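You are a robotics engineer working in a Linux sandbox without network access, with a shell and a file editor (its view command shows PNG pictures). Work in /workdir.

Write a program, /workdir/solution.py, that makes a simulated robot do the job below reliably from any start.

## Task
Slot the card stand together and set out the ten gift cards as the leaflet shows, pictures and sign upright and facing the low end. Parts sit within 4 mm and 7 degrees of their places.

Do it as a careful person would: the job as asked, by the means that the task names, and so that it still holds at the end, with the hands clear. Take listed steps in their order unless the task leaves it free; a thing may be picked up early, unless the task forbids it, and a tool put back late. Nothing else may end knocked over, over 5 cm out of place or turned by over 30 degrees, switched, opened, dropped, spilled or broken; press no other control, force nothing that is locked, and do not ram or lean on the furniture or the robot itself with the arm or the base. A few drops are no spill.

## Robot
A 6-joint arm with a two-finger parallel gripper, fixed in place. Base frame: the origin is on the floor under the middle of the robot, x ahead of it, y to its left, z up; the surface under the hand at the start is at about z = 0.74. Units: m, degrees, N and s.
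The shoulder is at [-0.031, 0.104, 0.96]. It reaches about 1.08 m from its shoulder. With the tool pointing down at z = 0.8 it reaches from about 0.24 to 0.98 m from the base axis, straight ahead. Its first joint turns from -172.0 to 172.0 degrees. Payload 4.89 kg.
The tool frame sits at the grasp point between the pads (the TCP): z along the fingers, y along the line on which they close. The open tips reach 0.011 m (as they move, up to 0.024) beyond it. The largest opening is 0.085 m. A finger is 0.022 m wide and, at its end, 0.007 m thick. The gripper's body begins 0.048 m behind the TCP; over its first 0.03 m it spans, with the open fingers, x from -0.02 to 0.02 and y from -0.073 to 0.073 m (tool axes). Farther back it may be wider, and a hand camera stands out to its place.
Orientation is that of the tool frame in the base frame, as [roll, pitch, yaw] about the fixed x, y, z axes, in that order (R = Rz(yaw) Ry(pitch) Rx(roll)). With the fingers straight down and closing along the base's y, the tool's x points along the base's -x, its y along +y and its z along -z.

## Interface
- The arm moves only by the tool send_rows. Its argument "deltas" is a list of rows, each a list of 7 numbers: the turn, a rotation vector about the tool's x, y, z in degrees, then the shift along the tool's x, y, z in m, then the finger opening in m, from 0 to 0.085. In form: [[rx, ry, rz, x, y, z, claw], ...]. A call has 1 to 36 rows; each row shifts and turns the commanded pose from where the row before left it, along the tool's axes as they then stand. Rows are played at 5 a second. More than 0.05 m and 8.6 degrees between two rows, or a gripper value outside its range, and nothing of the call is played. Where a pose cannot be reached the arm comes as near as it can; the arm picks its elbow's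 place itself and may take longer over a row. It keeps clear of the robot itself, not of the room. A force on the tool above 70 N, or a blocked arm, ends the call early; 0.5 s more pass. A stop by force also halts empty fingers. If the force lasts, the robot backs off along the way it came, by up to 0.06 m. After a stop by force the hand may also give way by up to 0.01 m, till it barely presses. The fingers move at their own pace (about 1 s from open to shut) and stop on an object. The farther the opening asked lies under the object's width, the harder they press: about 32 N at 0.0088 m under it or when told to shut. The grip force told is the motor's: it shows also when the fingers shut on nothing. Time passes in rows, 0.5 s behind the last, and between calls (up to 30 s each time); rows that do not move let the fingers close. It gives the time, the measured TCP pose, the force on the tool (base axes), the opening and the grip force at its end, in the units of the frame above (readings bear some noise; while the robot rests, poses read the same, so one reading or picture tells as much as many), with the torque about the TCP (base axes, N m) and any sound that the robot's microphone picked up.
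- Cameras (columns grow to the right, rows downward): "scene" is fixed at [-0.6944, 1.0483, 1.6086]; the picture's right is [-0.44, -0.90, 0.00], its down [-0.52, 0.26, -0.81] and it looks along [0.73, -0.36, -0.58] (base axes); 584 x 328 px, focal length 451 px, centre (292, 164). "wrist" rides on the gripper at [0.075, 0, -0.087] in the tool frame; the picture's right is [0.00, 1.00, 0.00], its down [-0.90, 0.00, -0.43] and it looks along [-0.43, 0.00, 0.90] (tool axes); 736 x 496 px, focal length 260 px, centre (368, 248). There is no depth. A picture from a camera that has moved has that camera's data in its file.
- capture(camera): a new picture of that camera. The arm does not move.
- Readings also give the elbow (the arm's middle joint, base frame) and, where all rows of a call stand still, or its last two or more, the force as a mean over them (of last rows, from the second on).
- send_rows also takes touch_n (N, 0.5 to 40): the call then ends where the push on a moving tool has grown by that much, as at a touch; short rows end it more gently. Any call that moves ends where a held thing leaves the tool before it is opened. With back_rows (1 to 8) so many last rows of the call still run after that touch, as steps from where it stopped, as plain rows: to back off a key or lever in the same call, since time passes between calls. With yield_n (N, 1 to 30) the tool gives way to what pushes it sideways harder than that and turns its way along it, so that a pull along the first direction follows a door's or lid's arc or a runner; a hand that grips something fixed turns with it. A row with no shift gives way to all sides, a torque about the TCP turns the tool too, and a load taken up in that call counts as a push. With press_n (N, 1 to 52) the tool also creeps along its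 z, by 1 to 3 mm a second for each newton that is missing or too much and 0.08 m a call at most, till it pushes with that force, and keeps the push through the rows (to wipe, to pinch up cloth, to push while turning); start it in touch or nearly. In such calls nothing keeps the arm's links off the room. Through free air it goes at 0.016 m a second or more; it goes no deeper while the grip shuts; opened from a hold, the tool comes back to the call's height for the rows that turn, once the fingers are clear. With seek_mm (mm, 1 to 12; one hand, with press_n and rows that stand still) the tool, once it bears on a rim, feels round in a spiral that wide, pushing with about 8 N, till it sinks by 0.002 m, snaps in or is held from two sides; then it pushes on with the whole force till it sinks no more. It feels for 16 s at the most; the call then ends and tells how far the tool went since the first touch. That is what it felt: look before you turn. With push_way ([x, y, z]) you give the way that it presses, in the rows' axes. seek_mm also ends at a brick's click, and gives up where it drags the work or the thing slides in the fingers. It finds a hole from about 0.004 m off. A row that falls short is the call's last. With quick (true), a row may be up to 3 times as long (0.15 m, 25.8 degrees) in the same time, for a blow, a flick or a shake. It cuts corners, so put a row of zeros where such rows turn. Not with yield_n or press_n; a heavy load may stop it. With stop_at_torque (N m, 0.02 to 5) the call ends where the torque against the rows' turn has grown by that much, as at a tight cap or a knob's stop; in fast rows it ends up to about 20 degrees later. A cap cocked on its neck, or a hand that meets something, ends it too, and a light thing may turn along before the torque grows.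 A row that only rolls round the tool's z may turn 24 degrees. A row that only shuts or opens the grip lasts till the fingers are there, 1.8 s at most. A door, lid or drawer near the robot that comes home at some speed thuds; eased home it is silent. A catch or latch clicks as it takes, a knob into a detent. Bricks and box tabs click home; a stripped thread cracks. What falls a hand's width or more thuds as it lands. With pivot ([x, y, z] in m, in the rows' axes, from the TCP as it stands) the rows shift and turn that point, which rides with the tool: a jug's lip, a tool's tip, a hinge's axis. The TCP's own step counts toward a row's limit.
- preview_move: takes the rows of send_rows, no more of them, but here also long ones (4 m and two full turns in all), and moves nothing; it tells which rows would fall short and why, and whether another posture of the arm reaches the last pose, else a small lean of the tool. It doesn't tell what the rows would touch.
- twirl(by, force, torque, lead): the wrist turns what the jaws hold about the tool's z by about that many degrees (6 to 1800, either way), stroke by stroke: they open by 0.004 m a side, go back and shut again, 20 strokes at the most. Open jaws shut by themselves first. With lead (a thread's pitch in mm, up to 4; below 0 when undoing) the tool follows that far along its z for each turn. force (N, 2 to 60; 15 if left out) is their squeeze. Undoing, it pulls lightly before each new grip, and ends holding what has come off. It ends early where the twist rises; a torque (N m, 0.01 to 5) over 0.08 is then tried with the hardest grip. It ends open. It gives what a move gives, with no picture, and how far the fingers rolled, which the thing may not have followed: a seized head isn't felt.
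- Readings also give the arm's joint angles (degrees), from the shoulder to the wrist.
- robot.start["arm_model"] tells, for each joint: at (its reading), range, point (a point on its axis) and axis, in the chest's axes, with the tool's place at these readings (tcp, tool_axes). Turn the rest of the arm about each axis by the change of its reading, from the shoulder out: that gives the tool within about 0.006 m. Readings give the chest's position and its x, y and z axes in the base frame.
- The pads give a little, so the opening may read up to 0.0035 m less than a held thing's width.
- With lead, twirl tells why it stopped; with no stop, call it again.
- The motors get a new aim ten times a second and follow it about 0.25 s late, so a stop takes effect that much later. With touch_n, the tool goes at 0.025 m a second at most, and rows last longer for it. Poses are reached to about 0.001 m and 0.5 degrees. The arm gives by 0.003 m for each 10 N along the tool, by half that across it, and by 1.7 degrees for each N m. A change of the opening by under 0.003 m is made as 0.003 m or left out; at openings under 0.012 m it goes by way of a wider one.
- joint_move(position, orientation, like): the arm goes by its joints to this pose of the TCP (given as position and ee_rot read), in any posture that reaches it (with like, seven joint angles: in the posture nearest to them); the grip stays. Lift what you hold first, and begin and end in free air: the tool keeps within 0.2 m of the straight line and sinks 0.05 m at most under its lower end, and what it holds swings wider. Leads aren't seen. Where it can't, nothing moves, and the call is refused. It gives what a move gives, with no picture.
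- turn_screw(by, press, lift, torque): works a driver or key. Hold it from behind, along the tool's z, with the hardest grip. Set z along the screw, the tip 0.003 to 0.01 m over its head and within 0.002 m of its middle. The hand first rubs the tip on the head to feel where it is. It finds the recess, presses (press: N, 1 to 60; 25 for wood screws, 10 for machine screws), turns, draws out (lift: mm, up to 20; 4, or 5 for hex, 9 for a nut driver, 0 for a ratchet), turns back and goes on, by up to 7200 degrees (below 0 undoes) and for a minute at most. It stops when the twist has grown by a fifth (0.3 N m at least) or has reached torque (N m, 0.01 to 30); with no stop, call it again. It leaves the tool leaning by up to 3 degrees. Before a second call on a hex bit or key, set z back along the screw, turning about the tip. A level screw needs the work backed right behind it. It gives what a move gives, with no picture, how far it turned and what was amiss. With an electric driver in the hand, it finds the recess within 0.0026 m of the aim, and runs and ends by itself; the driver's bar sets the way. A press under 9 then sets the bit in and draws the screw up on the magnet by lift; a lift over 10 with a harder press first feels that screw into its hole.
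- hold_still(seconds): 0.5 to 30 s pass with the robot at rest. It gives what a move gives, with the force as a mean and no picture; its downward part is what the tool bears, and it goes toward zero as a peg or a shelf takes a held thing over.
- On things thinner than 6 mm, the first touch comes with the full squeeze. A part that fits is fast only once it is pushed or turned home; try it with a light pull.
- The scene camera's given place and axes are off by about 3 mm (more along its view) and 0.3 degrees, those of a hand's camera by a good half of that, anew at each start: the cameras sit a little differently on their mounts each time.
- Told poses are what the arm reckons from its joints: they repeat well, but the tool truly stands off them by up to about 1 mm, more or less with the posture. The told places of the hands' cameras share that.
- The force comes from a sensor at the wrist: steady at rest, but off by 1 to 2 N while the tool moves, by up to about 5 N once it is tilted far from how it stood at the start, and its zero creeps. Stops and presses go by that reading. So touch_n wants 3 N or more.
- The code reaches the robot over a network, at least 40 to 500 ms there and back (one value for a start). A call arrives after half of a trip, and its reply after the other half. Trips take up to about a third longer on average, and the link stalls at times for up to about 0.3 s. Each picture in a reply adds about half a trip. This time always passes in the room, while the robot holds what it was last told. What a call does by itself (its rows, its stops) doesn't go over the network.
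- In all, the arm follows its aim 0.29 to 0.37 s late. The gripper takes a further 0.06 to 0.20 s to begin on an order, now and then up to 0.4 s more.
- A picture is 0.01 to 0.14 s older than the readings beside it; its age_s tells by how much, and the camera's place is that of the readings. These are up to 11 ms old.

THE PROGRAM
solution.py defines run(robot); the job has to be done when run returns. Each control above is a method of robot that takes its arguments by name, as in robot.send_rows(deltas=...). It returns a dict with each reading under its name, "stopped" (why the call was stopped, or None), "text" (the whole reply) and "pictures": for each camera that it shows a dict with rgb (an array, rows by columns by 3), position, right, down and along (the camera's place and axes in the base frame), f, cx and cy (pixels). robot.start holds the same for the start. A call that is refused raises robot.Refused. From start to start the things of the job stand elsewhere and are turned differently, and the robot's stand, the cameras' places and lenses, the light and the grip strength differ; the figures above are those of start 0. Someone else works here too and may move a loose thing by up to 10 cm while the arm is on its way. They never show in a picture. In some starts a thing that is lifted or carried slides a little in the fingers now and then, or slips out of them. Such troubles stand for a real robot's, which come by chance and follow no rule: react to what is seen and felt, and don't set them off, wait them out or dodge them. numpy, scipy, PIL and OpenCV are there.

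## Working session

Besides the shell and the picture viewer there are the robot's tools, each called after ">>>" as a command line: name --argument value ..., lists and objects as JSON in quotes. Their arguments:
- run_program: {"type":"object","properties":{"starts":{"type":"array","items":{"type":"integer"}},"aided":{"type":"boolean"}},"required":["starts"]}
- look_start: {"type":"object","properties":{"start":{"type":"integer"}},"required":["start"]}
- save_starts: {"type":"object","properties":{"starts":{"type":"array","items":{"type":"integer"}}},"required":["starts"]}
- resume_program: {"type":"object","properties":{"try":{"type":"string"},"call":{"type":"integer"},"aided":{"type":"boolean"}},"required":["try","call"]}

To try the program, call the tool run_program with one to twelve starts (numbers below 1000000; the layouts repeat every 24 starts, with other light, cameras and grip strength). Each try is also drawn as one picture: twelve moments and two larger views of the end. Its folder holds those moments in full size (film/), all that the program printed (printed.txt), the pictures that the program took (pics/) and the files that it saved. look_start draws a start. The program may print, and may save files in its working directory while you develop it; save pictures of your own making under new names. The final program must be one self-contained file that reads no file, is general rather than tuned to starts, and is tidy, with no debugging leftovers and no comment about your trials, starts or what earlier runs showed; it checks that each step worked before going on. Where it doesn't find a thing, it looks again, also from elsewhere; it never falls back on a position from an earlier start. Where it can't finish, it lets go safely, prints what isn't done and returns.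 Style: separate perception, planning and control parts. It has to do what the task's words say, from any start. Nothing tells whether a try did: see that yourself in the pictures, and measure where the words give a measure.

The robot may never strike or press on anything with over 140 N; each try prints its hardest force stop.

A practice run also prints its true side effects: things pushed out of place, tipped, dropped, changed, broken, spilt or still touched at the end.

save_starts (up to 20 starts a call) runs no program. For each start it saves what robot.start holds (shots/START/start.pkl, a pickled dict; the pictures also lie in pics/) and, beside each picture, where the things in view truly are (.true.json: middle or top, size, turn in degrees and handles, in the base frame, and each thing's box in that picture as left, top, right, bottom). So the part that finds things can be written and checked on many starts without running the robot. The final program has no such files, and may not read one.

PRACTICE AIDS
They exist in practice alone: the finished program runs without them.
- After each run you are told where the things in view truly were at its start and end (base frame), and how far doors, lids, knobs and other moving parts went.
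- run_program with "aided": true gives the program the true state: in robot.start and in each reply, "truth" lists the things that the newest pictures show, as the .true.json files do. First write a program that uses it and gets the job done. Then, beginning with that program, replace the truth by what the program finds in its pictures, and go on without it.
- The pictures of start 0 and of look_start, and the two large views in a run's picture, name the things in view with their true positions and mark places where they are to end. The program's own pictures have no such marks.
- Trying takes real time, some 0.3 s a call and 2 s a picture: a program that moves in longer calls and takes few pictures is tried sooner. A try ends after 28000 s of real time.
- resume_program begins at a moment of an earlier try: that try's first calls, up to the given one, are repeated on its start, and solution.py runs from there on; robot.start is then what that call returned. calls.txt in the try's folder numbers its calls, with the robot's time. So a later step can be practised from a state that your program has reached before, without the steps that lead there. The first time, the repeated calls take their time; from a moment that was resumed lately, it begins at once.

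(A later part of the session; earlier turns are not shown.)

```bash
cd /workdir; sed -n 1,340p src/m6_job.py
```

```text
# ======================================================================================
# The job
# ======================================================================================

class Workplace:
    """What is known of the kit, and moves of the hand that keep clear of it."""

    def __init__(self, robot):
        self.arm = Arm(robot)
        self.first_views = [View(robot.start["pictures"]["scene"]), self.arm.view_of(robot.start["pictures"]["wrist"])]
        self.kit, self.board, self.parts = None, None, []
        self.held, self.grip = None, None       # the part in the hand, and its pose in the tool's frame

    def list_parts(self):
        """The parts in the leaflet's order, each with its seat."""
        sides = [Side(f"{name} side", SIDE, self.kit @ holder, [self.board], shift(x, SIDE_Y) @ turn(Z, 90))
                 for name, holder, x in zip(("left", "right"), SIDE_HOLDERS, (-SIDE_X, SIDE_X))]
        rails, cards = [], []
        for (name, colours), (middle, height) in zip(LEAFLET, STEPS[::-1]):
            place = shift(SLACK / 2, SIDE_Y + middle - SLACK, height + RAIL_HEIGHT - Rail.rim)
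            rails.append(Rail(name, RAILS[name], None, [self.board, *sides], place))
            cards += [Card(colour, [rails[-1]], shift(x, 0, -SLOT_DEPTH))
                      for colour, x in zip(colours, slot_places(len(colours)))]
        toppers = [Topper(f"{name} butterfly", TOPPER, self.kit @ holder, [rails[0]], shift(x, 0, -SOCKET_DEPTH))
                   for name, holder, x in zip(("left", "right"), TOPPER_HOLDERS, (-SOCKET_X, SOCKET_X))]
        sign = Sign("sign", SIGN, self.kit @ SIGN_HOLDER, [self.board], shift(0, SIGN_Y, -SIGN_DEPTH))
        self.parts = [*sides, *rails, *cards, *toppers, sign]

    def others(self, *parts):
        return [other for other in (self.board, *self.parts) if other.pose is not None and other not in parts]

    def solids(self, without=None):
        return [*fixtures(self.kit), *(part.solid() for part in self.others(without))]

    def room(self, *without):
        obstacles = [part.obstacle() for part in self.others(*without)]
        suspected = [Solid(pose, part.shape.boxes, ()) for part in self.parts if part.pose is None for pose in part.suspected]
        return Room(self.arm.kinematics, self.kit, [*fixtures(self.kit), *obstacles], suspected)

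    def place_of(self, pose, point=(0, 0, 0)):
        return apply(inverse(self.kit) @ pose, point)

    def free_holders(self, part):
        """The holders for this kind of part in which nothing else stands or lies, the nearest to the stand first."""
        others = Blocks([other.solid() for other in self.others(part)])
        holders = sorted(part.holders, key=lambda holder: np.linalg.norm(holder[:3, 3] - (0, -100, 0)))
        return [self.kit @ holder for holder in holders if others.gaps(part.shape.blocks, self.kit @ holder).min() > 4]

    def slots(self, part):
        """Where the part could be standing."""
        return [*self.free_holders(part), *([part.seat()] if part.bearers[0].pose is not None else [])]

    def lose(self, part, pose):
        part.pose, part.done, part.suspected = None, False, [pose, *self.slots(part)]
        x, y, z = self.place_of(pose, part.shape.middle)
        part.last_seen = np.array([x, y, min(z, 80.0 if abs(x) < 145 and abs(y) < 75 else 25.0)])

    def travel(self, goal):
        """Takes the hand, and what it holds, over everything to the goal; returns by how much it fell short."""
        points = hand_points(self.arm.claw)
        if self.held:
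            sagging = [inverse(end) @ raised(end, -0.6 * self.held.sag) @ self.grip for end in (self.arm.aim, goal)]
            points = np.concatenate([points, *(apply(pose, self.held.shape.skin) for pose in sagging)])
        return self.arm.sweep(self.room(self.held).route([self.arm.aim, *self.detour(goal), goal], points), goal)

    def detour(self, goal):
        """The stops by which a butterfly is carried round the front of the stand, and not across its cards."""
        if isinstance(self.held, Topper):
            start, end = (self.place_of(tool @ self.grip) for tool in (self.arm.aim, goal))
            if start[0] * end[0] < 0 and abs(start[0] - end[0]) > 200:
                corners = [(np.sign(place[0]) * 180, -130, 10) for place in (start, end)]
                return [shift(*self.kit[:3, :3] @ (corner - end)) @ goal for corner in corners]
        return []


Sighting = collections.namedtuple("Sighting", "merit pose views")


class Scout(Workplace):
    """Finds the kit and its parts."""

    def look_from(self, tool):
        self.travel(raised(tool, self.room().lift(tool, hand_points(self.arm.claw))))
        return self.arm.look()

    def look_at(self, part, pose, tool):
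        """A picture from over a grasp, shifted toward the stand's front so that a plate shows its face."""
        toward = np.sign(apply(inverse(pose) @ self.kit, (0, -400, 0))[1])
        return self.look_from(shift(*pose[:3, 1] * toward * part.aside + Z * HOVER) @ tool)

    def look_around(self, place):
        self.arm.claw = 85.0
        tools = list(itertools.islice(self.room().viewpoints(place), 4))
        return [self.look_from(tool) for tool in sorted(tools, key=self.arm.kinematics.roll)]

    def find_kit(self):
        arm, views = self.arm, self.first_views
        arm.claw = 85.0
        for _ in range(3):
            rough, score = find_tray(views)
            arm.move(raised(arm.aim, max(0.0, rough[2, 3] + 240 - arm.aim[2, 3])), hand_pose(rough, 0, -30, 260))
            views = [arm.look()]
            found = find_board(views[0], rough)
            note('tray', score, found.support)
            if found.support > 0.5:
                for place in ((-30, 0, 150, 0, 0), (0, -10, 130, -90, 15), (0, 20, 160, -90, -12), (30, 0, 150, 180, 0)):
                    arm.move(hand_pose(found.pose, *place))
                    views.append(arm.look())
                sides = [Solid(found.pose @ holder, SIDE.boxes, ANY) for holder in SIDE_HOLDERS]
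                fit, arm.mount_error = calibrate(views, found.pose, sides)
                note('calibrated', fit.support, twist_of(arm.mount_error))
                if fit.support > 0.7:
                    self.kit, self.board = fit.pose, Part("base", BOARD, fit.pose)
                    self.board.done, arm.white = True, board_white(views, self.kit, sides)
                    return
                arm.mount_error = np.eye(4)
            views = [views[0], arm.look_from_afar()]
        raise Setback("the tray with the base was not found")

    def survey_cards(self):
        """Notes which card stands in which holder."""
        holders, solids, best = [self.kit @ holder for holder in CARD_HOLDERS], self.solids(), (-1.0, [])
        for place in ((-285, -200, 200, -90, -15), (-285, -130, 220, -90, -15), (-240, -220, 230, -90, -20)):
            names, share = name_cards(self.look_from(hand_pose(self.kit, *place)), holders, solids)
            best = max(best, (share, names))
            note('cards', names, share)
            if share > 0.4:
                break
        for name, holder in zip(best[1], holders):
            next(part for part in self.parts if part.name == f"{name} card").pose = holder @ turn(X, -4)

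    def survey_rails(self, rails):
        """Finds those of the rails that lie upright on the mat."""
        self.arm.claw = 85.0
        for place in ((250, -30, 190), (200, -60, 200, 0), (100, -120, 210)):
            missing = {rail.name: rail for rail in rails if rail.pose is None}
            if missing:
                view = self.look_from(hand_pose(self.kit, *place))
                for name, pose in find_rails(view, self.kit, missing, self.solids()).items():
                    missing[name].pose = pose

    def take_stock(self):
        self.find_kit()
        self.list_parts()
        self.survey_cards()
        rails = [part for part in self.parts if isinstance(part, Rail)]
        for rail in rails:
            self.lose(rail, self.kit @ shift(250, -60))
        self.survey_rails(rails)

    def recognise(self, part, view, pose):
        """Measures a part that should stand at about this pose; if it doesn't, its place is unknown."""
        solids = self.solids(part)
        fit, evidence = measure(view, part.shape, part.colours, pose, part.play, part.wobbles, solids, part.reaches)
        note('   recognise', part.name, 'v', view.index, 'edges %.2f %.2f' % (fit.share, fit.support), 'evidence %.2f' % evidence)
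        if fit.share < 0.45 or fit.share + evidence < 0.8:
            self.lose(part, pose)
            raise Setback("it is not where it should be")
        part.pose = fit.pose
        if part.printed and part.face is None:
            part.face = face_of([view], part.shape, part.pose, solids)
        note_truth(self, part)

    def audit(self, views, found=None):
        """Gives up for lost those parts that the views should show, but don't."""
        for part in self.parts:
            if (part.pose is not None and part is not found
                    and is_missing(views, part.shape, part.colours, part.pose, self.solids(part))):
                print(f"{part.name}: it is no longer where it was")
                self.lose(part, part.pose)

    def sightings(self, part):
        """What looks like a lost part, around the place where it was last seen and then all over the tray."""
        everywhere = [(-290, -50, 10), (-110, -90, 30), (110, -90, 30), (280, -50, 0), (-110, 90, 30), (110, 90, 30)]
        guesses = [pose @ wobble for pose in part.suspected for wobble in part.wobbles]
        for place in (part.last_seen, *sorted(everywhere, key=lambda place: np.linalg.norm(place - part.last_seen))):
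            for closer in (False, True):
                views, solids = self.look_around(place), self.solids()
                if not views:
                    break
                fit, evidence = find_loose(views, part.outline, part.colours, solids, self.kit, place, guesses)
                note_found(self, part, views, solids, place, fit, evidence, guesses)
                merit, middle = fit.share + evidence, self.place_of(fit.pose, part.shape.middle)
                if merit < 0.6:
                    break
                if closer or np.linalg.norm(middle - place) < 70:
                    yield Sighting(merit * (fit.share > 0.55), fit.pose, views)
                    break
                place = np.clip(middle, (-480, -240, TABLE_Z), (420, 200, 150))

    def identify(self, part, views, pose):
        """Notes the pose of a part whose outline was found: which way round it is and, of a rail, which one it is."""
        if isinstance(part, Rail):
            rails = {rail.name: rail for rail in (part, *self.parts) if isinstance(rail, Rail) and not rail.done}
            name, pose = identify_rail(views, list(rails), pose, self.solids())
            part.pose, rails[name].pose = rails[name].pose, pose
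        elif part.face is not None:
            part.pose, part.oriented = orient(views, part.shape, pose, part.face, self.solids())
        elif part.printed:
            part.pose = min((pose @ flip for flip in part.shape.flips()),
                            key=lambda flipped: np.linalg.norm(difference(part.suspected[0], flipped)[3:]))
        else:
            part.pose = pose

    def search(self, part):
        best = Sighting(0.7, None, [])
        for sighting in self.sightings(part):
            best = max(best, sighting, key=lambda entry: entry.merit)
            if best.merit > part.certain:
                break
        if best.pose is None:
            raise Setback("it was not found")
        self.identify(part, best.views, best.pose)
        self.audit(best.views, part)


class Fitter(Scout):
    """Takes parts and sets them into their slots."""

    def slot_of(self, part):
        """The slot that the part stands in, if it does."""
        return next((slot for slot in self.slots(part) if slant(part.pose[:3, 2]) < 13
                     and np.linalg.norm(difference(slot, part.pose)[:3]) < 4), None)

    def is_settled(self, part):
        """Whether the part stands the right way up in a slot or, if it has no holders, lies level."""
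        if part.holders:
            return part.oriented and self.slot_of(part) is not None
        return slant(part.pose[:3, 2]) < 3

    def stance(self, part):
        """The part's pose once the fingers have closed on it: they tip it upright in a slot."""
        if part.holders and self.slot_of(part) is not None:
            return part.pose @ turn(X, -difference(upright(part.pose), part.pose)[3])
        return part.pose

    def look_again(self, part, pick):
        """The pick, corrected by a last look at a part that stands in a slot or lies level on the mat."""
        self.arm.claw = pick.opening
        self.recognise(part, self.look_at(part, pick.start, pick.tool), pick.start)
        start = self.stance(part)
        tool = start @ pick.grasp.tool
        if np.linalg.norm(difference(pick.tool, tool)[:3]) > 6:
            raise Setback("it has moved")
        return pick._replace(start=start, tool=tool)

    def close_on(self, part, pose, grasp, leeway=0.0):
        """Grips the part at this pose; the pads centre it, but along them it stays where it is."""
        arm = self.arm
        arm.grip(0)
        note('   gripped', arm.opening, arm.force)
        self.held, self.grip = part, inverse(arm.pose) @ pose
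        self.check_grip(grasp.width, leeway + grasp.slack)
        off = difference(arm.pose, pose @ grasp.tool) * (1, 0, 1, 0, 1, 0)
        self.grip, arm.holding = twist(off) @ inverse(grasp.tool), grasp.width

    def check_grip(self, width, leeway=0.0):
        slack = 0.4 + 0.12 * width
        if not width - slack < self.arm.opening < width + slack + leeway:
            self.arm.holding = None
            raise Setback("the fingers did not close on it")

    def reach_round(self, part, pick):
        """Comes in along the fingers, till they are on both sides of the part."""
        arm = self.arm
        arm.claw = pick.opening
        note('   grasp', twist_of(pick.grasp.tool), arm.claw, 'way', pick.way[-1], len(pick.way), pick.loosely)
        part.failures.append(pick.tool)
        if self.travel(pick.tool @ shift(z=-HOVER)) > 8:
            raise Setback("the arm did not get to it")
        if arm.feel(pick.tool, limit=6, step=4) and difference(arm.pose, pick.tool)[2] > 2.5:
            self.lose(part, pick.start)
            raise Setback("the fingers met something on their way to it")

    def take(self, part, pick):
        """Grips the part, lets it swing into line with the fingers if it lies askew, and takes it free."""
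        arm, settled = self.arm, self.is_settled(part)
        self.reach_round(part, pick)
        *swing, free = shifted(arm.aim, pick.way)
        if swing and pick.loosely:
            arm.feel(*swing, limit=8, step=4)
        start = arm.aim @ inverse(pick.grasp.tool) if swing else pick.start
        self.close_on(part, start, pick.grasp, 0.0 if settled else pick.opening)
        if swing and not pick.loosely:
            arm.feel(*swing, limit=10, step=4)
        if settled:
            arm.move(free, step=6, rest=0)
        elif arm.feel(free, limit=8, step=4) and np.linalg.norm(difference(arm.pose, free)[:3]) > 5:
            arm.holding = None
            raise Setback("it is caught")
        note('   lifted', arm.opening)
        self.check_grip(pick.grasp.width, 0.5 + pick.grasp.slack)
        part.failures = []

    def tool_for(self, seat, x=0.0, y=0.0, z=0.0):
        """The tool's pose with the held part on its way into the seat."""
        return self.held.entering(seat, x, y, z) @ inverse(self.grip)

    def offset_from(self, seat):
        return apply(inverse(seat), (self.arm.pose @ self.grip)[:3, 3]) - apply(inverse(seat), self.held.entering(seat)[:3, 3])

    def check_seat(self, part):
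        """Measures, from just over the seat, what bears the part; and how a rail sits in the fingers."""
        view, bearer = self.arm.look(), part.bearers[0]
        if isinstance(part, Rail):
            pivot = apply(inverse(self.grip), (0, 0, tip_reach(RAIL_WIDTH) - 4))
            fit = fit_shape([view], part.shape, view.tool @ self.grip, (1.5, 0.15, 4, 0.2, 2, 0.15),
                            self.solids(part), (9, 7, 5, 3, 2, 2), pivot=pivot)
            if fit.share > 0.6:
                self.grip = inverse(view.tool) @ fit.pose
        part.pose = view.tool @ self.grip
        note_truth(self, part)
        fit = fit_shape([view], bearer.shape, bearer.pose, (0.7, 0.7, 0.4, 0.1, 0.1, 0.1), self.solids(bearer))
        if fit.share > 0.5:
            bearer.pose = fit.pose

    def press_in(self, seat, *way, limit):
        """Follows offsets from the seat until the held part meets something; returns its offset then."""
        self.arm.feel(*(self.tool_for(seat, *offset) for offset in way), limit=limit)
        note(f'   feel {ncall()}', np.array(way[-1]), '->', self.offset_from(seat), 'F', seat[:3, :3].T @ self.arm.force)
        return self.offset_from(seat)

    def square_up(self, part, seat, rim, level):
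        """Presses the held plate onto the rim beside its slot, which levels it and tells how low it hangs."""
        height = max(level + rim + 2, rim + 0.6 * part.sag)
        self.arm.move(self.tool_for(seat, z=height), self.tool_for(seat, y=-7.5, z=height), step=6, rest=0)
        slide = self.press_in(seat, (0, -7.5, rim - 12), limit=part.squaring)[2] - rim
        if slide < -4:
            raise Setback("it found no rim")
        self.grip = self.grip @ shift(z=-slide)
        self.measure_slide(part, seat, rim)
        self.arm.move(self.tool_for(seat, z=rim + 3), step=6, rest=0)

    def measure_slide(self, part, seat, rim):
        """Looks at the held plate's end before several backgrounds, and corrects its pose in the fingers."""
        views = []
        for y, z in ((-7.5, 36), (-7.5, 27), (0, 20), (0, 12)):
            self.arm.move(self.tool_for(seat, y=y, z=rim + z), step=8)
            views.append(self.arm.look())
        slide = slide_of(views, part.shape, self.grip, part.drift)
```

```bash
cd /workdir; sed -n 340,670p src/m6_job.py
```

```text
        slide = slide_of(views, part.shape, self.grip, part.drift)
        if slide is not None:
            self.grip = self.grip @ part.slid(slide, apply(inverse(self.grip), (0, 0, tip_reach(self.arm.holding) - 8)))

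    def insert_plate(self, part, seat, rim):
        """Lowers the held part into its slot; where it is blocked, lifts it and tries a little aside."""
        way = []
        for attempt, (x, y) in enumerate([(0.0, 0.0), *part.offsets]):
            way += [(x, y, way[0][2])] if way else []
            level = self.press_in(seat, *way, (x, y, -8), limit=part.press)[2]
            if level < -6.5:
                raise Setback("it found nothing to stand on")
            if level < (min(part.home, 3.0) if way else part.home):
                return level
            way = [(x, y, max(level, rim) + 2.5)]
            if attempt % 10 == 0:
                self.square_up(part, seat, rim, level)
                way = [(0, 0, rim + 3)]
        raise Setback("it does not go in")

    def insert_rail(self, part, seat):
        """Taps the tilted rail along the steps until its notches take both sides, then draws it forward and down."""
        x, y = 4.5, part.setback
        blocked = self.press_in(seat, (x, y, -3), limit=7)[2]
        for offset in part.offsets:
            hooked = self.press_in(seat, (x, y, blocked + 3), (offset, y, blocked + 3), (offset, y, -7), limit=7)[2]
            x = offset
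            if hooked < blocked - 3.1:
                break
        else:
            raise Setback("its notches do not take the sides")
        height = hooked + 0.4
        for along, across in ((0, -0.6), (-0.6, -0.9), (0.6, -0.9), (0, -1.6), (-1.2, -1.0), (1.2, -1.0), (0, -2.2)):
            level = self.press_in(seat, (x, y, height), (offset + along, across, height),
                                  (offset + along, across, -7), limit=7)[2]
            if level < max(hooked - 2.4, 1.1):
                return
            x, y, height = offset + along, across, level + 3.0

    def let_go(self, part):
        arm = self.arm
        arm.grip(max(arm.holding, arm.opening) + 2 * part.release)
        self.held = None
        arm.move(arm.aim @ shift(z=-HOVER), step=8, rest=0)

    def set_in(self, part, stopover):
        """Carries the held part to its seat or to a stopover, sets it in, lets go and looks how it sits."""
        arm, (seat, rim) = self.arm, (part.seat(), part.rim) if stopover is None else (stopover, part.holder_rim)
        self.travel(self.tool_for(seat, y=part.setback, z=rim + part.sag))
        if stopover is None:
            self.check_seat(part)
            seat = part.seat()
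            arm.move(self.tool_for(seat, y=part.setback, z=rim + part.sag - 3), step=3, rest=0)
        if isinstance(part, Rail):
            self.insert_rail(part, seat)
        else:
            level = self.insert_plate(part, seat, rim)
            if isinstance(part, Side):
                # In the same corner of their slots the sides stand as far apart as the rails' notches.
                arm.move(self.tool_for(seat, -SLACK - 0.8, -SLACK - 0.8, level + 0.3), step=1.0)
                seat = seat @ shift(-SLACK, -SLACK)
            elif isinstance(part, Sign):
                # Drawn against the end of the slot at which it is held, it can't rest on the rim at the other.
                way = seat[:3, 0] * 4.0 * np.sign(inverse(self.grip)[0, 3]) + 0.3 * Z
                arm.feel(shift(*way) @ arm.aim, limit=3, step=1.0)
                note('   drawn', self.offset_from(seat), arm.force)
        part.pose = seat
        self.let_go(part)
        if not part.oriented:
            self.lose(part, seat)
        else:
            self.recognise(part, self.look_at(part, seat, seat @ part.grasps()[0].tool if stopover is not None else seat @ inverse(self.grip)), seat)
            note('released', part.name, part.misplacement(seat), part.sits_in(seat))


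class Handler(Fitter):
    """The steps by which a part gets from one place to another."""

    def move(self, part, pick, stopover):
        self.take(part, self.look_again(part, pick) if self.is_settled(part) else pick)
        self.set_in(part, stopover)

    def lower_onto(self, pose):
        """Carries the held part over a pose and lowers it until it touches."""
        self.travel(raised(pose, self.held.sag) @ inverse(self.grip))
        touched = self.arm.feel(raised(pose, -12) @ inverse(self.grip), limit=4)
        note('   lowered', touched, (self.arm.pose @ self.grip)[2, 3] - pose[2, 3])

    def stand_up(self, part, stands, holder):
        """Stands the held plate on its edges and swings the loose fingers round it, till it can go into the holder."""
        arm = self.arm
        for pose, swing in stands:
            note('   stand', twist_of(inverse(self.kit) @ pose), lean_of(swing[0]), lean_of(swing[-1]))
            self.lower_onto(pose)
            arm.grip(LOOSE)
            tools = [arm.aim, *(pose @ grasp.tool for grasp in swing)]
            arm.follow([tool for a, b in zip(tools, tools[1:]) for tool in arm.kinematics.line(a, b, 10.0, 8.0)])
            self.close_on(part, pose, swing[-1])
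        self.set_in(part, holder)

    def retrieve(self, part, pick, stands, holder):
        self.take(part, pick)
        self.stand_up(part, stands, holder)

    def put_down(self, part, pose):
        self.lower_onto(pose)
        self.let_go(part)
        self.lose(part, pose)

    def lay_down(self, part, pick, pose):
        self.take(part, pick)
        self.put_down(part, pose)

    def drag(self, part, end, tools):
        """Slides a lying plate along with the finger tips pressed on its face."""
        arm = self.arm
        arm.claw = FINGERTIPS
        self.travel(tools[0] @ shift(z=-HOVER))
        part.failures.append(tools[0])
        unloaded = -arm.force @ arm.pose[:3, 2]
        touched = arm.feel(tools[0] @ shift(z=6), limit=4, step=3)
        note('   touch', touched, difference(tools[0], arm.pose), unloaded, 'to', self.place_of(end, part.shape.middle))
        if touched and difference(tools[0], arm.pose)[2] > -5:
            arm.wipe([shift(*(tool - tools[0])[:3, 3]) @ arm.aim for tool in tools[1:]], max(6 + unloaded, 2))
            note('   dragged', difference(tools[-1], arm.pose), arm.force)
        else:
            end = part.pose
        arm.move(arm.aim @ shift(z=-HOVER), step=8, rest=0)
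        self.lose(part, end)

    def put_aside(self):
        """Takes a part that did not go in to where it can be gripped afresh."""
        arm, part = self.arm, self.held
        if part and arm.holding:
            room, holders, grasp = self.room(part), self.free_holders(part), Grasp(inverse(self.grip), arm.holding)
            arm.move(raised(arm.aim, part.rim + 5), step=6)
            righting = part.stands and plan_righting(room, part, grasp, holders)
            rest = None if righting else plan_rest(room, part, grasp, holders)
            if righting:
                self.stand_up(part, *righting)
            elif rest is not None:
                self.put_down(part, rest)

    def set_down(self):
        """Lowers what is still held onto whatever is under it."""
        arm, part = self.arm, self.held
        if part:
            if arm.holding:
                arm.feel(raised(arm.aim, -150), limit=4, step=4)
            self.lose(part, arm.pose @ self.grip)

    def draw_back(self):
        arm, self.held = self.arm, None
        arm.grip(min(max(arm.claw, arm.opening + 8), 85.0) if arm.claw < 20 else arm.claw)
        arm.feel(arm.aim @ shift(z=-25), limit=10, step=5)

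    def back_off(self):
        """After a setback: puts what is held somewhere safe, and draws the hand back."""
        for action in (self.put_aside, self.set_down, self.draw_back):
            try:
                action()
            except Setback as setback:
                print(f"backing off: {setback}")


class Builder(Handler):
    """Takes the parts one by one to their seats, and picks up what falls."""

    TRIES = 12

    def placing(self, part):
        """The step that takes a settled part to its seat, or nearer to it."""
        stopovers = [holder for holder in self.free_holders(part) if not part.sits_in(holder)]
        plan = plan_move(self.room(part), part, self.stance(part), stopovers)
        return plan and functools.partial(self.move, part, *plan)

    def gathering(self, part, room, margin, due):
        """The step that gets a part from where it has fallen to where it can be taken properly, or to its seat if due."""
        holders = self.free_holders(part)
        if part.stands:
            plan = plan_retrieval(room, part, part.pose, holders, margin)
            if plan:
                return functools.partial(self.retrieve, part, *plan)
        else:
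            for target in [None] * due + holders:
                pick = plan_transfer(room, part, part.pose, part.seat() if target is None else target, margin)
                if pick:
                    return functools.partial(self.move, part, pick, target)
        plan = plan_laying(room, part, holders, margin)
        return plan and functools.partial(self.lay_down, part, *plan)

    def parking(self, part, stray):
        """The step that takes a settled part well away from a stray one."""
        room, start = self.room(part), self.stance(part)
        if not part.holders:
            plan = plan_laying(room, part, [], MARGINS[-1], away_from=stray)
            return plan and functools.partial(self.lay_down, part, *plan)
        holders = sorted(self.free_holders(part), key=lambda holder: -stray.distance(part.shape, holder))
        targets = [holder for holder in holders if stray.distance(part.shape, holder) > stray.distance(part.shape, start) + 30]
        targets += [None] * (not part.done and all(bearer.done for bearer in part.bearers))
        for target in targets:
            pick = plan_transfer(room, part, start, part.seat() if target is None else target, MARGINS[-1])
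            if pick:
                return functools.partial(self.move, part, pick, target)
        return None

    def unblocking(self, part, margin, due):
        """The step that takes away one of the fewest parts that keep the hand from a stray one."""
        near = [other for other in self.others(part, self.board)
                if self.can_spare(other) and part.distance(other.shape, other.pose) < 100]
        near.sort(key=lambda other: (isinstance(other, Rail), part.distance(other.shape, other.pose)))

        def helps(blockers):
            return self.gathering(part, self.room(part, *blockers), margin, due)

        if not near or not helps(near):
            return None
        for other in near[::-1]:
            if helps([blocker for blocker in near if blocker is not other]):
                near.remove(other)
        note('   blockers', [other.name for other in near])
        step = next(filter(None, (self.parking(other, part) for other in near)), None)
        return step and functools.partial(self.unblock, step.args[0], step, part)

    def can_spare(self, part):
        """Whether the part can be taken away and put back: a rail can't, once cards stand on it or in front of it."""
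        if isinstance(part, Side) or part.tries >= self.TRIES or not self.is_settled(part):
            return False
        return not (isinstance(part, Rail) and part.done and any(
            isinstance(card, Card) and card.done and card.bearers[0].place[1, 3] <= part.place[1, 3] for card in self.parts))

    def unblock(self, part, step, stray):
        """Takes a part away from a stray one, which may settle anew."""
        try:
            step()
        finally:
            self.lose(stray, stray.pose)

    def dragging(self, part, drags):
        """The step that drags a lying plate to where a finger can get under it."""
        room, holders = self.room(part), self.free_holders(part)
        drag = next((drag for drag in drags if plan_retrieval(room, part, drag[0], holders, 3.0)), None)
        return drag and functools.partial(self.drag, part, *drag)

    def clearing(self, part, drags):
        """The step that drags a lying plate as near as it goes to the open mat."""
        drag = min(drags, key=lambda drag: np.linalg.norm(self.place_of(drag[0], part.shape.middle) - CLEARING), default=None)
        return drag and functools.partial(self.drag, part, *drag)

    def recovery(self, part, due):
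        """The surest step toward getting a stray part back."""
        room, (wide, narrow) = self.room(part), MARGINS
        step = self.gathering(part, room, wide, due)
        drags = plan_drags(room, part, wide) if not step and isinstance(part, Card) else []
        return (step or self.dragging(part, drags) or self.unblocking(part, wide, due)
                or self.gathering(part, room, narrow, due) or self.unblocking(part, narrow, due) or self.clearing(part, drags))

    def steps(self):
        """What can be done, the most pressing first: to find what is lost, to gather what has fallen, to go on."""
        left = [part for part in self.parts if not part.done and part.tries < self.TRIES]
        frame = [part for part in self.parts if isinstance(part, (Side, Rail)) and not part.done]
        ready = [part for part in left if part in frame[:1] or not frame]
        for part in left:
            if part.pose is None:
                yield functools.partial(self.search, part)
        for part in left:
            if not self.is_settled(part):
                yield self.recovery(part, part in ready[:1])
                note('NO PLAN', part.name, twist_of(inverse(self.kit) @ part.pose))
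        for part in ready:
            if self.is_settled(part) and self.room(part).takes(part.shape, raised(part.seat(), part.rim), -1.0):
                yield self.placing(part)
                yield self.recovery(part, True) if not part.holders or not part.sits_in(self.slot_of(part)) else None
                note('NO PLAN (settled)', part.name, twist_of(inverse(self.kit) @ part.pose))
        for part in left:
            if part.failures:
                part.failures = []
                yield functools.partial(self.search, part)

    def work(self):
        """Does the next step; returns whether there was one."""
        for part in self.parts:
            part.done = (all(bearer.done for bearer in part.bearers) and part.oriented and part.sits_in(part.seat()))
        step = next(filter(None, self.steps()), None)
        if step:
            part = step.args[0]
            checkpoint(self)
            note(f'== {part.name} {step.func.__name__} call {ncall()}')
            part.tries += step.func != self.search
            try:
                step()
            except Setback as setback:
                print(f"{(self.held or part).name}: {setback}")
                part.tries += 4 * (step.func == self.search)
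                self.back_off()
        return step is not None

    def inspect(self):
        """Looks the stand over; returns whether all is as it was thought to be."""
        done, self.arm.claw = [part.done for part in self.parts], 85.0
        places = ((-60, -150, 200, -90, -20), (60, -150, 200, -90, -20), (0, -10, 260, -90, 0))
        self.audit([self.look_from(hand_pose(self.kit, *place)) for place in places])
        return done == [part.done for part in self.parts]

    def build(self):
        if self.kit is None:
            self.take_stock()
        for _ in range(3):
            while self.work():
                pass
            if self.inspect():
                break


def run(robot):
    builder = make_builder(robot)
    try:
        builder.build()
    except Setback as setback:
        print(f"stopped: {setback}")
        builder.back_off()
    left = [part.name for part in builder.parts if not part.done] if builder.parts else ["the whole job"]
    print(f"not done: {', '.join(left)}" if left else "the stand is built and filled")
```

```bash
cd /workdir; sed -n 1,360p src/m4_planning.py
```

```text
# ======================================================================================
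# Planning: reach and paths
# ======================================================================================

HOVER = 35.0        # how far the fingers come in along their length
MARGINS = (1.5, 0.3)    # that the hand keeps from all else, if it can and at the least
STEEPEST = 76.0     # the hand's largest angle from the vertical
RISE = np.outer([6, 12, 20, 30, 42, 56, 72, 90, 110, 130, 150], Z)


class Setback(Exception):
    """A step did not go as planned."""


class Dropped(Setback):
    """The part in the hand has slipped out."""


class Kinematics:
    """The arm's joints, from the model that the robot tells at the start."""

    LINK_RADIUS = 58.0

    def __init__(self, start):
        model, chest = start["arm_model"], np.array(start["chest position"]) * 1000
        used = [i for i, axis in enumerate(model["axis"]) if np.any(axis)]
        self.at, self.range = np.array(model["at"])[used], np.array(model["range"])[used]
        self.axes = [np.array(model["axis"][i]) / np.linalg.norm(model["axis"][i]) for i in used]
        self.points = np.array(model["point"])[used] * 1000 + chest
        axes = Rotation.from_euler("xyz", start["ee_rot"], degrees=True).as_matrix()
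        self.tool = pose_of(axes, np.array(model["tcp"]) * 1000 + chest)

    def azimuth(self, tool):
        """About what the first joint reads at this pose of the tool."""
        x, y, _ = apply(tool, (0, 0, -240)) - self.points[0]
        return np.degrees(np.arctan2(y, x)) - 10

    def rough_roll(self, tool):
        return wrap(self.azimuth(tool) + 180 - heading(tool @ FINGERS_DOWN))

    def roll(self, tool):
        """What the last joint reads at this pose of the tool; exactly so where it is near its end."""
        rough = self.rough_roll(tool)
        posture = self.posture(tool) if abs(rough) > 140 else None
        return rough if posture is None else posture[0][5]

    def posture(self, target):
        """The joints' angles and places with the tool at the target and the elbow up, or None."""
        angles = np.array([self.azimuth(target), 30, 80, 110, 90, self.rough_roll(target)])
        for _ in range(25):
            pose, axes, points = np.eye(4), [], []
            for axis, point, angle in zip(self.axes, self.points, angles - self.at):
                axes.append(pose[:3, :3] @ axis)
                points.append(apply(pose, point))
                pose = pose @ shift(*point) @ turn(axis, angle) @ shift(*-point)
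            pose = pose @ self.tool
            lever = 300.0
            spin = Rotation.from_matrix(target[:3, :3] @ pose[:3, :3].T).as_rotvec()
            error = np.r_[target[:3, 3] - pose[:3, 3], spin * lever]
            if np.linalg.norm(error) < 0.5:
                return np.r_[angles[:5], wrap(angles[5])], np.array(points)
            jacobian = np.hstack([np.cross(axes, pose[:3, 3] - np.array(points)), np.array(axes) * lever]).T
            step = np.degrees(np.linalg.solve(jacobian.T @ jacobian + 100 * np.eye(6), jacobian.T @ error))
            angles = angles + step * min(1.0, 20 / np.abs(step).max())
        return None

    def line(self, start, end, step, angle):
        """Poses along a straight line; the hand leans over directly, and rolls the way round that its joint allows."""
        axis = np.cross(start[:3, 2], end[:3, 2])
        lean = np.degrees(np.arctan2(np.linalg.norm(axis), start[:3, 2] @ end[:3, 2]))
        axis /= np.linalg.norm(axis) + 1e-12
        allowed = self.roll(end) - self.roll(start) - wrap(self.azimuth(end) - self.azimuth(start))
        roll = allowed + wrap(heading(inverse(start) @ turn(axis, -lean) @ end) - allowed)
        travel = end[:3, 3] - start[:3, 3]
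        count = max(1, int(np.ceil(max(np.linalg.norm(travel) / step, np.hypot(lean, roll) / angle) - 1e-6)))
        return [pose_of((turn(axis, lean * s) @ start @ turn(Z, roll * s))[:3, :3], start[:3, 3] + travel * s)
                for s in np.arange(1, count + 1) / count]


class Room:
    """The known things around the robot, and what they leave free for the arm and the hand."""

    CELL, EXTENT, HEADROOM = 4.0, 900.0, 12.0

    def __init__(self, kinematics, kit, solids, suspected):
        self.kinematics, self.kit, self.into_kit = kinematics, kit, inverse(kit)
        self.solids, self.suspected = solids, suspected     # paths also avoid where lost parts may be
        self.blocks = Blocks(solids)

    def fits(self, tools, opening, margin):
        """Whether the hand is clear of all else, for each of its poses."""
        return self.blocks.gaps(hand_blocks(opening), tools).min(1) > margin

    def reaches(self, tool, bend=19.0):
        """Whether the arm gets there with a bent elbow, no joint near its end and its links clear."""
        posture = self.kinematics.posture(tool)
        if posture is None:
            return False
        (angles, joints), limits, radius = posture, self.kinematics.range, self.kinematics.LINK_RADIUS
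        links = np.concatenate([np.linspace(a, b, 4) for a, b in zip(joints[2:], joints[3:])])
        return (angles[2] > bend and 22 < angles[4] < 158
                and np.all(angles > limits[:, 0] + 8) and np.all(angles < limits[:, 1] - 8)
                and apply(self.into_kit, links)[:, 0].max() < WALL_X - radius
                and self.blocks.distances(links).min() > radius + 8)

    def works_at(self, tool):
        """Whether the arm gets there, and from there back along the fingers and well up."""
        return self.reaches(tool) and self.reaches(raised(tool @ shift(z=-HOVER), 65), bend=11)

    def leads_to(self, tool, opening, margin):
        """Whether the hand is clear on its way from above, and in along its fingers."""
        inward = [tool @ shift(z=-HOVER * share) for share in (0, 0.2, 0.5, 1)]
        return self.fits([*inward, *shifted(inward[-1], RISE[1::2])], opening, margin).all()

    def admits(self, shape, poses, start):
        """For each pose, whether the shape gets no deeper into anything than a touch, or than it is at the start."""
        gaps = self.blocks.gaps(shape.blocks, [start, *poses])
        return (gaps[1:] > np.minimum(gaps[0], 0) - 1.0).all(1)

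    def takes(self, shape, pose, margin):
        """Whether the shape can be lowered to just over the pose, with a margin all round."""
        return self.blocks.gaps(shape.blocks, shifted(raised(pose, margin), RISE)).min() > margin

    def way_out(self, shape, pose, grasp):
        """A shift that takes a held part to where it can rise freely, or None."""
        tool = pose @ grasp.tool

        def free(shifts):
            return self.admits(shape, shifted(pose, shifts), pose) & self.fits(shifted(tool, shifts), grasp.width, -0.3)

        along = [axis for axis in (*pose[:3, [2, 0]].T, *-pose[:3, [2, 0]].T) if axis[2] > -0.05]
        level = [(self.kit @ turn(Z, angle))[:3, 0] + 0.1 * Z for angle in range(0, 360, 45)]
        for direction in (pose[:3, 2] if slant(pose[:3, 2]) < 9 else Z, Z, -tool[:3, 2], *along, *level):
            shifts = np.outer(np.arange(6, 110, 6), direction)
            for way in shifts[np.logical_and.accumulate(free(shifts))][2::3]:
                if free(way + RISE).all():
                    return way
        return None

    def cells(self, points):
        return np.clip((points[:, :2] + self.EXTENT) / self.CELL, 0, 2 * self.EXTENT / self.CELL - 1).astype(np.int32)

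    def skyline(self):
        """The height of the tallest thing near each place."""
        heights = np.full((int(2 * self.EXTENT / self.CELL),) * 2, TABLE_Z, np.float32)
        blocks = [block for pose, boxes, _ in [*self.solids, *self.suspected]
                  for block in apply(self.into_kit @ pose, corners_of(boxes))]
        for corners in sorted(blocks, key=lambda c: c[:, 2].max()):
            cv2.fillConvexPoly(heights, cv2.convexHull(self.cells(corners)), float(corners[:, 2].max()))
        return cv2.dilate(heights, np.ones((5, 5)))

    def lift(self, tool, points):
        """How far the tool must rise for the points that ride on it to be clear."""
        points = apply(self.into_kit @ tool, points)
        column, row = self.cells(points).T
        return max(0.0, (self.skyline[row, column] + self.HEADROOM - points[:, 2]).max())

    def route(self, stops, points):
        """A way from over the first stop to over the last that stays low, but clears everything."""
        line = [stops[0], *(pose for a, b in zip(stops, stops[1:]) for pose in self.kinematics.line(a, b, 10.0, 2.5))]
        levels, index = np.array([pose[2, 3] for pose in line]), np.arange(len(line))
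        lifts = np.array([self.lift(pose, points) for pose in line])
        apart = np.abs(index[:, None] - index)
        needed = np.where(lifts > 0, levels + lifts, -np.inf) - 8.0 * np.maximum(apart - 2, 0)
        return [raised(pose, max(0.0, lift)) for pose, lift in zip(line, needed.max(1) - levels)]

    def viewpoints(self, place):
        """Poses of the hand from which its camera sees a place in the kit's frame from all sides."""
        for facing in (-90, 180, 90, 0, -135, -45, 135, 45):
            tools = (hand_pose(self.kit, *place, facing, tilt) @ shift(30, 0, -distance)
                     for distance in (150, 185, 220, 260) for tilt in (-20, -8))
            yield from itertools.islice((tool for tool in tools if self.lift(tool, hand_points(85.0)) == 0
                                         and self.reaches(tool, bend=14)), 1)


# The tool's pose in a part's frame; and how much wider the part is if the fingers catch it by its corners.
Grasp = collections.namedtuple("Grasp", "tool width slack", defaults=(0.0,))


def grasp_at(x, z, width, facing=0.0, lean=0.0, frame=np.eye(4)):
    """The grasp with the finger tips at (x, z) of a frame on the part, closing along its y.

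    facing 0 puts the camera toward +x, 180 toward -x; lean tips the hand toward +x.
    """
    return Grasp(frame @ shift(x, 0, z) @ turn(Y, lean) @ turn(Z, facing) @ FINGERS_DOWN @ shift(z=-tip_reach(width)), width)


def pinches_across(sections, depths, leans, rolls):
    """Grasps across a lying part, the surest first.

    A section is (frame, width, height), with x along the part and z up.  The finger tips reach a depth
    under its upper edges; the hand leans along the part and rolls round it.
    """
    ranked = []
    for (frame, width, height), depth, lean, roll in itertools.product(sections, depths, leans, rolls):
        sine, cosine = abs(np.sin(np.radians(roll))), np.cos(np.radians(roll))
        tips = (height * cosine - width * sine) / 2 - depth + FINGER_WIDTH / 2 * abs(np.sin(np.radians(lean)))
        for facing in (0, 180):
            grasp = grasp_at(0, tips, width, facing, lean, frame @ turn(X, roll))
            ranked.append((abs(lean) / 25 + abs(roll) / 15 - 4 * depth / max(depths), grasp._replace(slack=height * sine)))
    return [grasp for _, grasp in sorted(ranked, key=lambda entry: entry[0])]


def sections_of(frames, width, height):
    """The sections at these frames, with either of the two faces up that lie along z."""
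    return [(frame @ turn(X, angle), width, height) for frame in frames for angle in (0, 180)]


def hand_pose(frame, x, y, z, facing=-90.0, tilt=0.0):
    """The hand over a place; a tilt above zero turns the fingers toward the camera's side."""
    return frame @ shift(x, y, z) @ turn(Z, facing) @ FINGERS_DOWN @ turn(Y, tilt)


# ======================================================================================
# Planning: how each kind of part is handled
# ======================================================================================

def spiral(pitch_x, pitch_y, count, stretch=1.0):
    """Offsets around a place, the nearest first; they spread that much farther along x."""
    cells = sorted(itertools.product(range(-8, 9), repeat=2), key=lambda c: np.hypot(c[0] / stretch, c[1]))
    return [(i * pitch_x, j * pitch_y) for i, j in cells[:count]]


PLATE_PINCH = (5.0, 3.7, 2.7), (0, 10, -10, 25, -25), (0, 7, -7, 15, -15)     # depths, leans and rolls


class Part:
    """A piece of the kit.  Its origin lies where it is set in."""

    colours = WOOD              # by which it is known, the main one first
    printed = False             # whether its front and its top are told by a print
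    certain = 0.76              # the merit of a sighting that ends a search
    turns = (0,)                # turns about z after which it looks the same
    play = (0.7, 0.5, 0.3, 1.0, 0.3, 0.4)       # how freely it stands in a slot
    wobbles, reaches = [np.eye(4)], (3, 2, 2)
    aside = 80.0                # how far beside the grasp it is looked at, so that its face shows
    gaps = (12.0, 9.0, 5.0, 3.0)    # room left beside it for each finger, the most first
    release = 4.0               # how far each finger backs off to let go
    sag = 20.0                  # how much lower it may hang after a slide in the fingers
    drift = 20.0                # and how far aside
    rim = holder_rim = TAB_DEPTH    # height over its seat, and over a holder, at which it begins to go in
    tilt = 0.0                  # it goes in with its top leaning toward the low end by this much
    setback = 0.0               # and first comes down this far behind its seat
    press, squaring = 4.0, 4.0  # newtons with which it is pushed home, and flat onto the rim
    home = 1.5                  # it can't be blocked at less than this over its seat
    offsets = spiral(0.8, 0.7, 33, 2.5)         # where to try when it does not go in
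    holders = ()                # where on the tray it can be stood
    stands = ()                 # the turns about y at which it stands on an edge
    rests = ()                  # where it can be laid down, as x, y, z and the turn about z
    pinches = ()                # grasps by which it can be taken off a bare top

    def __init__(self, name, shape, pose, bearers=(), place=None):
        self.name, self.shape, self.pose, self.bearers, self.place = name, shape, pose, bearers, place
        self.outline, self.face = shape, None       # by which it is found, and its print as first seen
        self.done, self.oriented, self.tries, self.failures = False, True, 0, []
        self.last_seen, self.suspected = None, []   # once lost: where to look, and poses that it may have

    def solid(self):
        return Solid(self.pose, self.shape.boxes, self.colours)

    def obstacle(self):
        return self.solid()

    def distance(self, shape, pose):
        """How far a shape at a pose is from it, seen from above."""
        own, other = apply(self.pose, self.shape.skin[::3]), apply(pose, shape.skin[::3])
        return np.linalg.norm(own[:, None, :2] - other[:, :2], axis=2).min()

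    def seat(self):
        bearer = self.bearers[0].pose
        return shift(*apply(bearer, self.place[:3, 3])) @ turn(Z, heading(bearer @ self.place))

    def entering(self, seat, x=0.0, y=0.0, z=0.0):
        """Its pose on the way in, at an offset from the seat."""
        return seat @ shift(x, y, z) @ turn(X, self.tilt)

    def slid(self, slide, pinch):
        """The move in the fingers by which its foot has gone so far along x."""
        return shift(x=slide)

    def misplacement(self, seat):
        return min((difference(seat, self.pose @ turn(Z, angle)) for angle in self.turns),
                   key=lambda error: np.linalg.norm(error[3:]))

    def sits_in(self, seat):
        return self.pose is not None and np.all(np.abs(self.misplacement(seat)) < self.tolerance)

    def resting(self, attitude):
        """Its pose on a rest at the origin, from its attitude in an upright hand; None if that doesn't do."""
        points = apply(attitude, self.shape.skin)
        return shift(*-apply(attitude, self.shape.middle)[:2], -points[:, 2].min()) @ attitude


class Side(Part):
    colours, aside, sag, press, squaring = ("brown", "wood", "orange"), 60.0, 22.0, 8.0, 14.0
    tolerance = (2.5, 2.5, 1.8, 4.0, 1.2, 2.0)
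    holders, stands, rests = SIDE_HOLDERS, (0, 90), ON_SIDE_HOLDERS
    pinches = pinches_across([*sections_of([shift(z=22.75) @ turn(X, 90)], 62.5, PLATE),
                              *sections_of([shift(46.65, 0, 80) @ turn(Y, 90) @ turn(X, 90)], 46.7, PLATE),
                              *sections_of([shift(-47, 0, 1.75) @ turn(X, 90)], 20.5, PLATE)], *PLATE_PINCH)

    def grasps(self):
        return [grasp_at(10, 36, PLATE, facing) for facing in (180, 0)]


class Rail(Part):
    """It goes in tilted: its front edge finds the steps' notches, and the hand clears the rail above."""

    colours, turns, play, reaches = ("wood", "brown"), (0, 180), (2.0, 2.0, 1.5, 0.5, 0.6, 1.0), (5, 3, 2, 2)
    wobbles = [shift(z=1.5 * abs(tip) / 7 + 2.3 * abs(end)) @ turn(Y, 1.3 * end)
               @ shift(z=RAIL_NOTCH - RAIL_HEIGHT) @ turn(X, tip) @ shift(z=RAIL_HEIGHT - RAIL_NOTCH)
               for tip in (0, 7, -7, 14, -14) for end in (0, 1, -1)]
    aside, gaps, release = 0.0, (7.0, 4.0, 2.0, 1.2), 2.5
    rim, tilt, setback = NOTCH_DEPTH + RAIL_NOTCH, 8.0, 2.2
    offsets = (0.0, -0.7, 0.7, -1.4, 1.4, -0.35, 0.35, -1.05, 1.05, -2.1, 2.1, -2.8, 2.8, 0.0, -0.7, 0.7)
    tolerance = (3.0, 2.8, 1.9, 3.0, 0.65, 1.0)
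    rests = ((0, -164.5, 0, 0), *ON_MAT)
    HOLDS = (0, 20, -20, 40, -40, 60, -60, 80, -80)
    pinches = pinches_across([section for x in HOLDS for section in (
        *sections_of([shift(x, 0, -RAIL_HEIGHT / 2)], RAIL_WIDTH, RAIL_HEIGHT),
        *sections_of([shift(x, 0, -RAIL_HEIGHT / 2) @ turn(X, 90)], RAIL_HEIGHT, RAIL_WIDTH))],
        (13.0, 9.0, 6.5), (0, 25, -25), (0, 15, -15))

    def __init__(self, *details):
        super().__init__(*details)
        self.outline = BLANK_RAIL

    def seat(self):
        return self.bearers[0].pose @ self.place

    def entering(self, seat, x=0.0, y=0.0, z=0.0):
        ceiling = RAIL_NOTCH - RAIL_HEIGHT
        rise = RAIL_WIDTH / 2 * np.sin(np.radians(self.tilt))
        return seat @ shift(x, y, z + ceiling + rise) @ turn(X, self.tilt) @ shift(z=-ceiling)

    def grasps(self):
        return [grasp_at(x, -depth, RAIL_WIDTH, facing) for x in self.HOLDS
                for depth in (12, 9, 7, 5.5) for facing in (0, 180)]

    def resting(self, attitude):
        """If it isn't upright, it leans so that it rolls a quarter turn toward that."""
        if attitude[2, 2] > 0.5:
            return super().resting(attitude)
        if attitude[1, 2] > -0.5:
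            return shift(y=5.0) @ super().resting(turn(X, 50 if attitude[2, 2] > -0.5 else 58) @ attitude)
        return None


class Card(Part):
    printed, certain, wobbles, gaps = True, 1.1, grid_of_moves(rx=(7, 0.7)), (14.0, 9.0, 6.0, 4.0)
    rim, holder_rim, tilt, home = SLOT_DEPTH, HOLDER_DEPTH, -1.7, 6.5
    offsets = spiral(1.2, 1.5, 25, 3.0)
    tolerance = (2.8, 2.8, 2.8, 6.9, 2.5, 3.0)
    holders, stands = CARD_HOLDERS, (0, 90, -90, 180)

    def __init__(self, colour, *details):
        super().__init__(f"{colour} card", CARD, None, *details)
        self.colours = {"black": ("black", "white"), "white": ("white", "pink")}.get(colour, (colour,))
```

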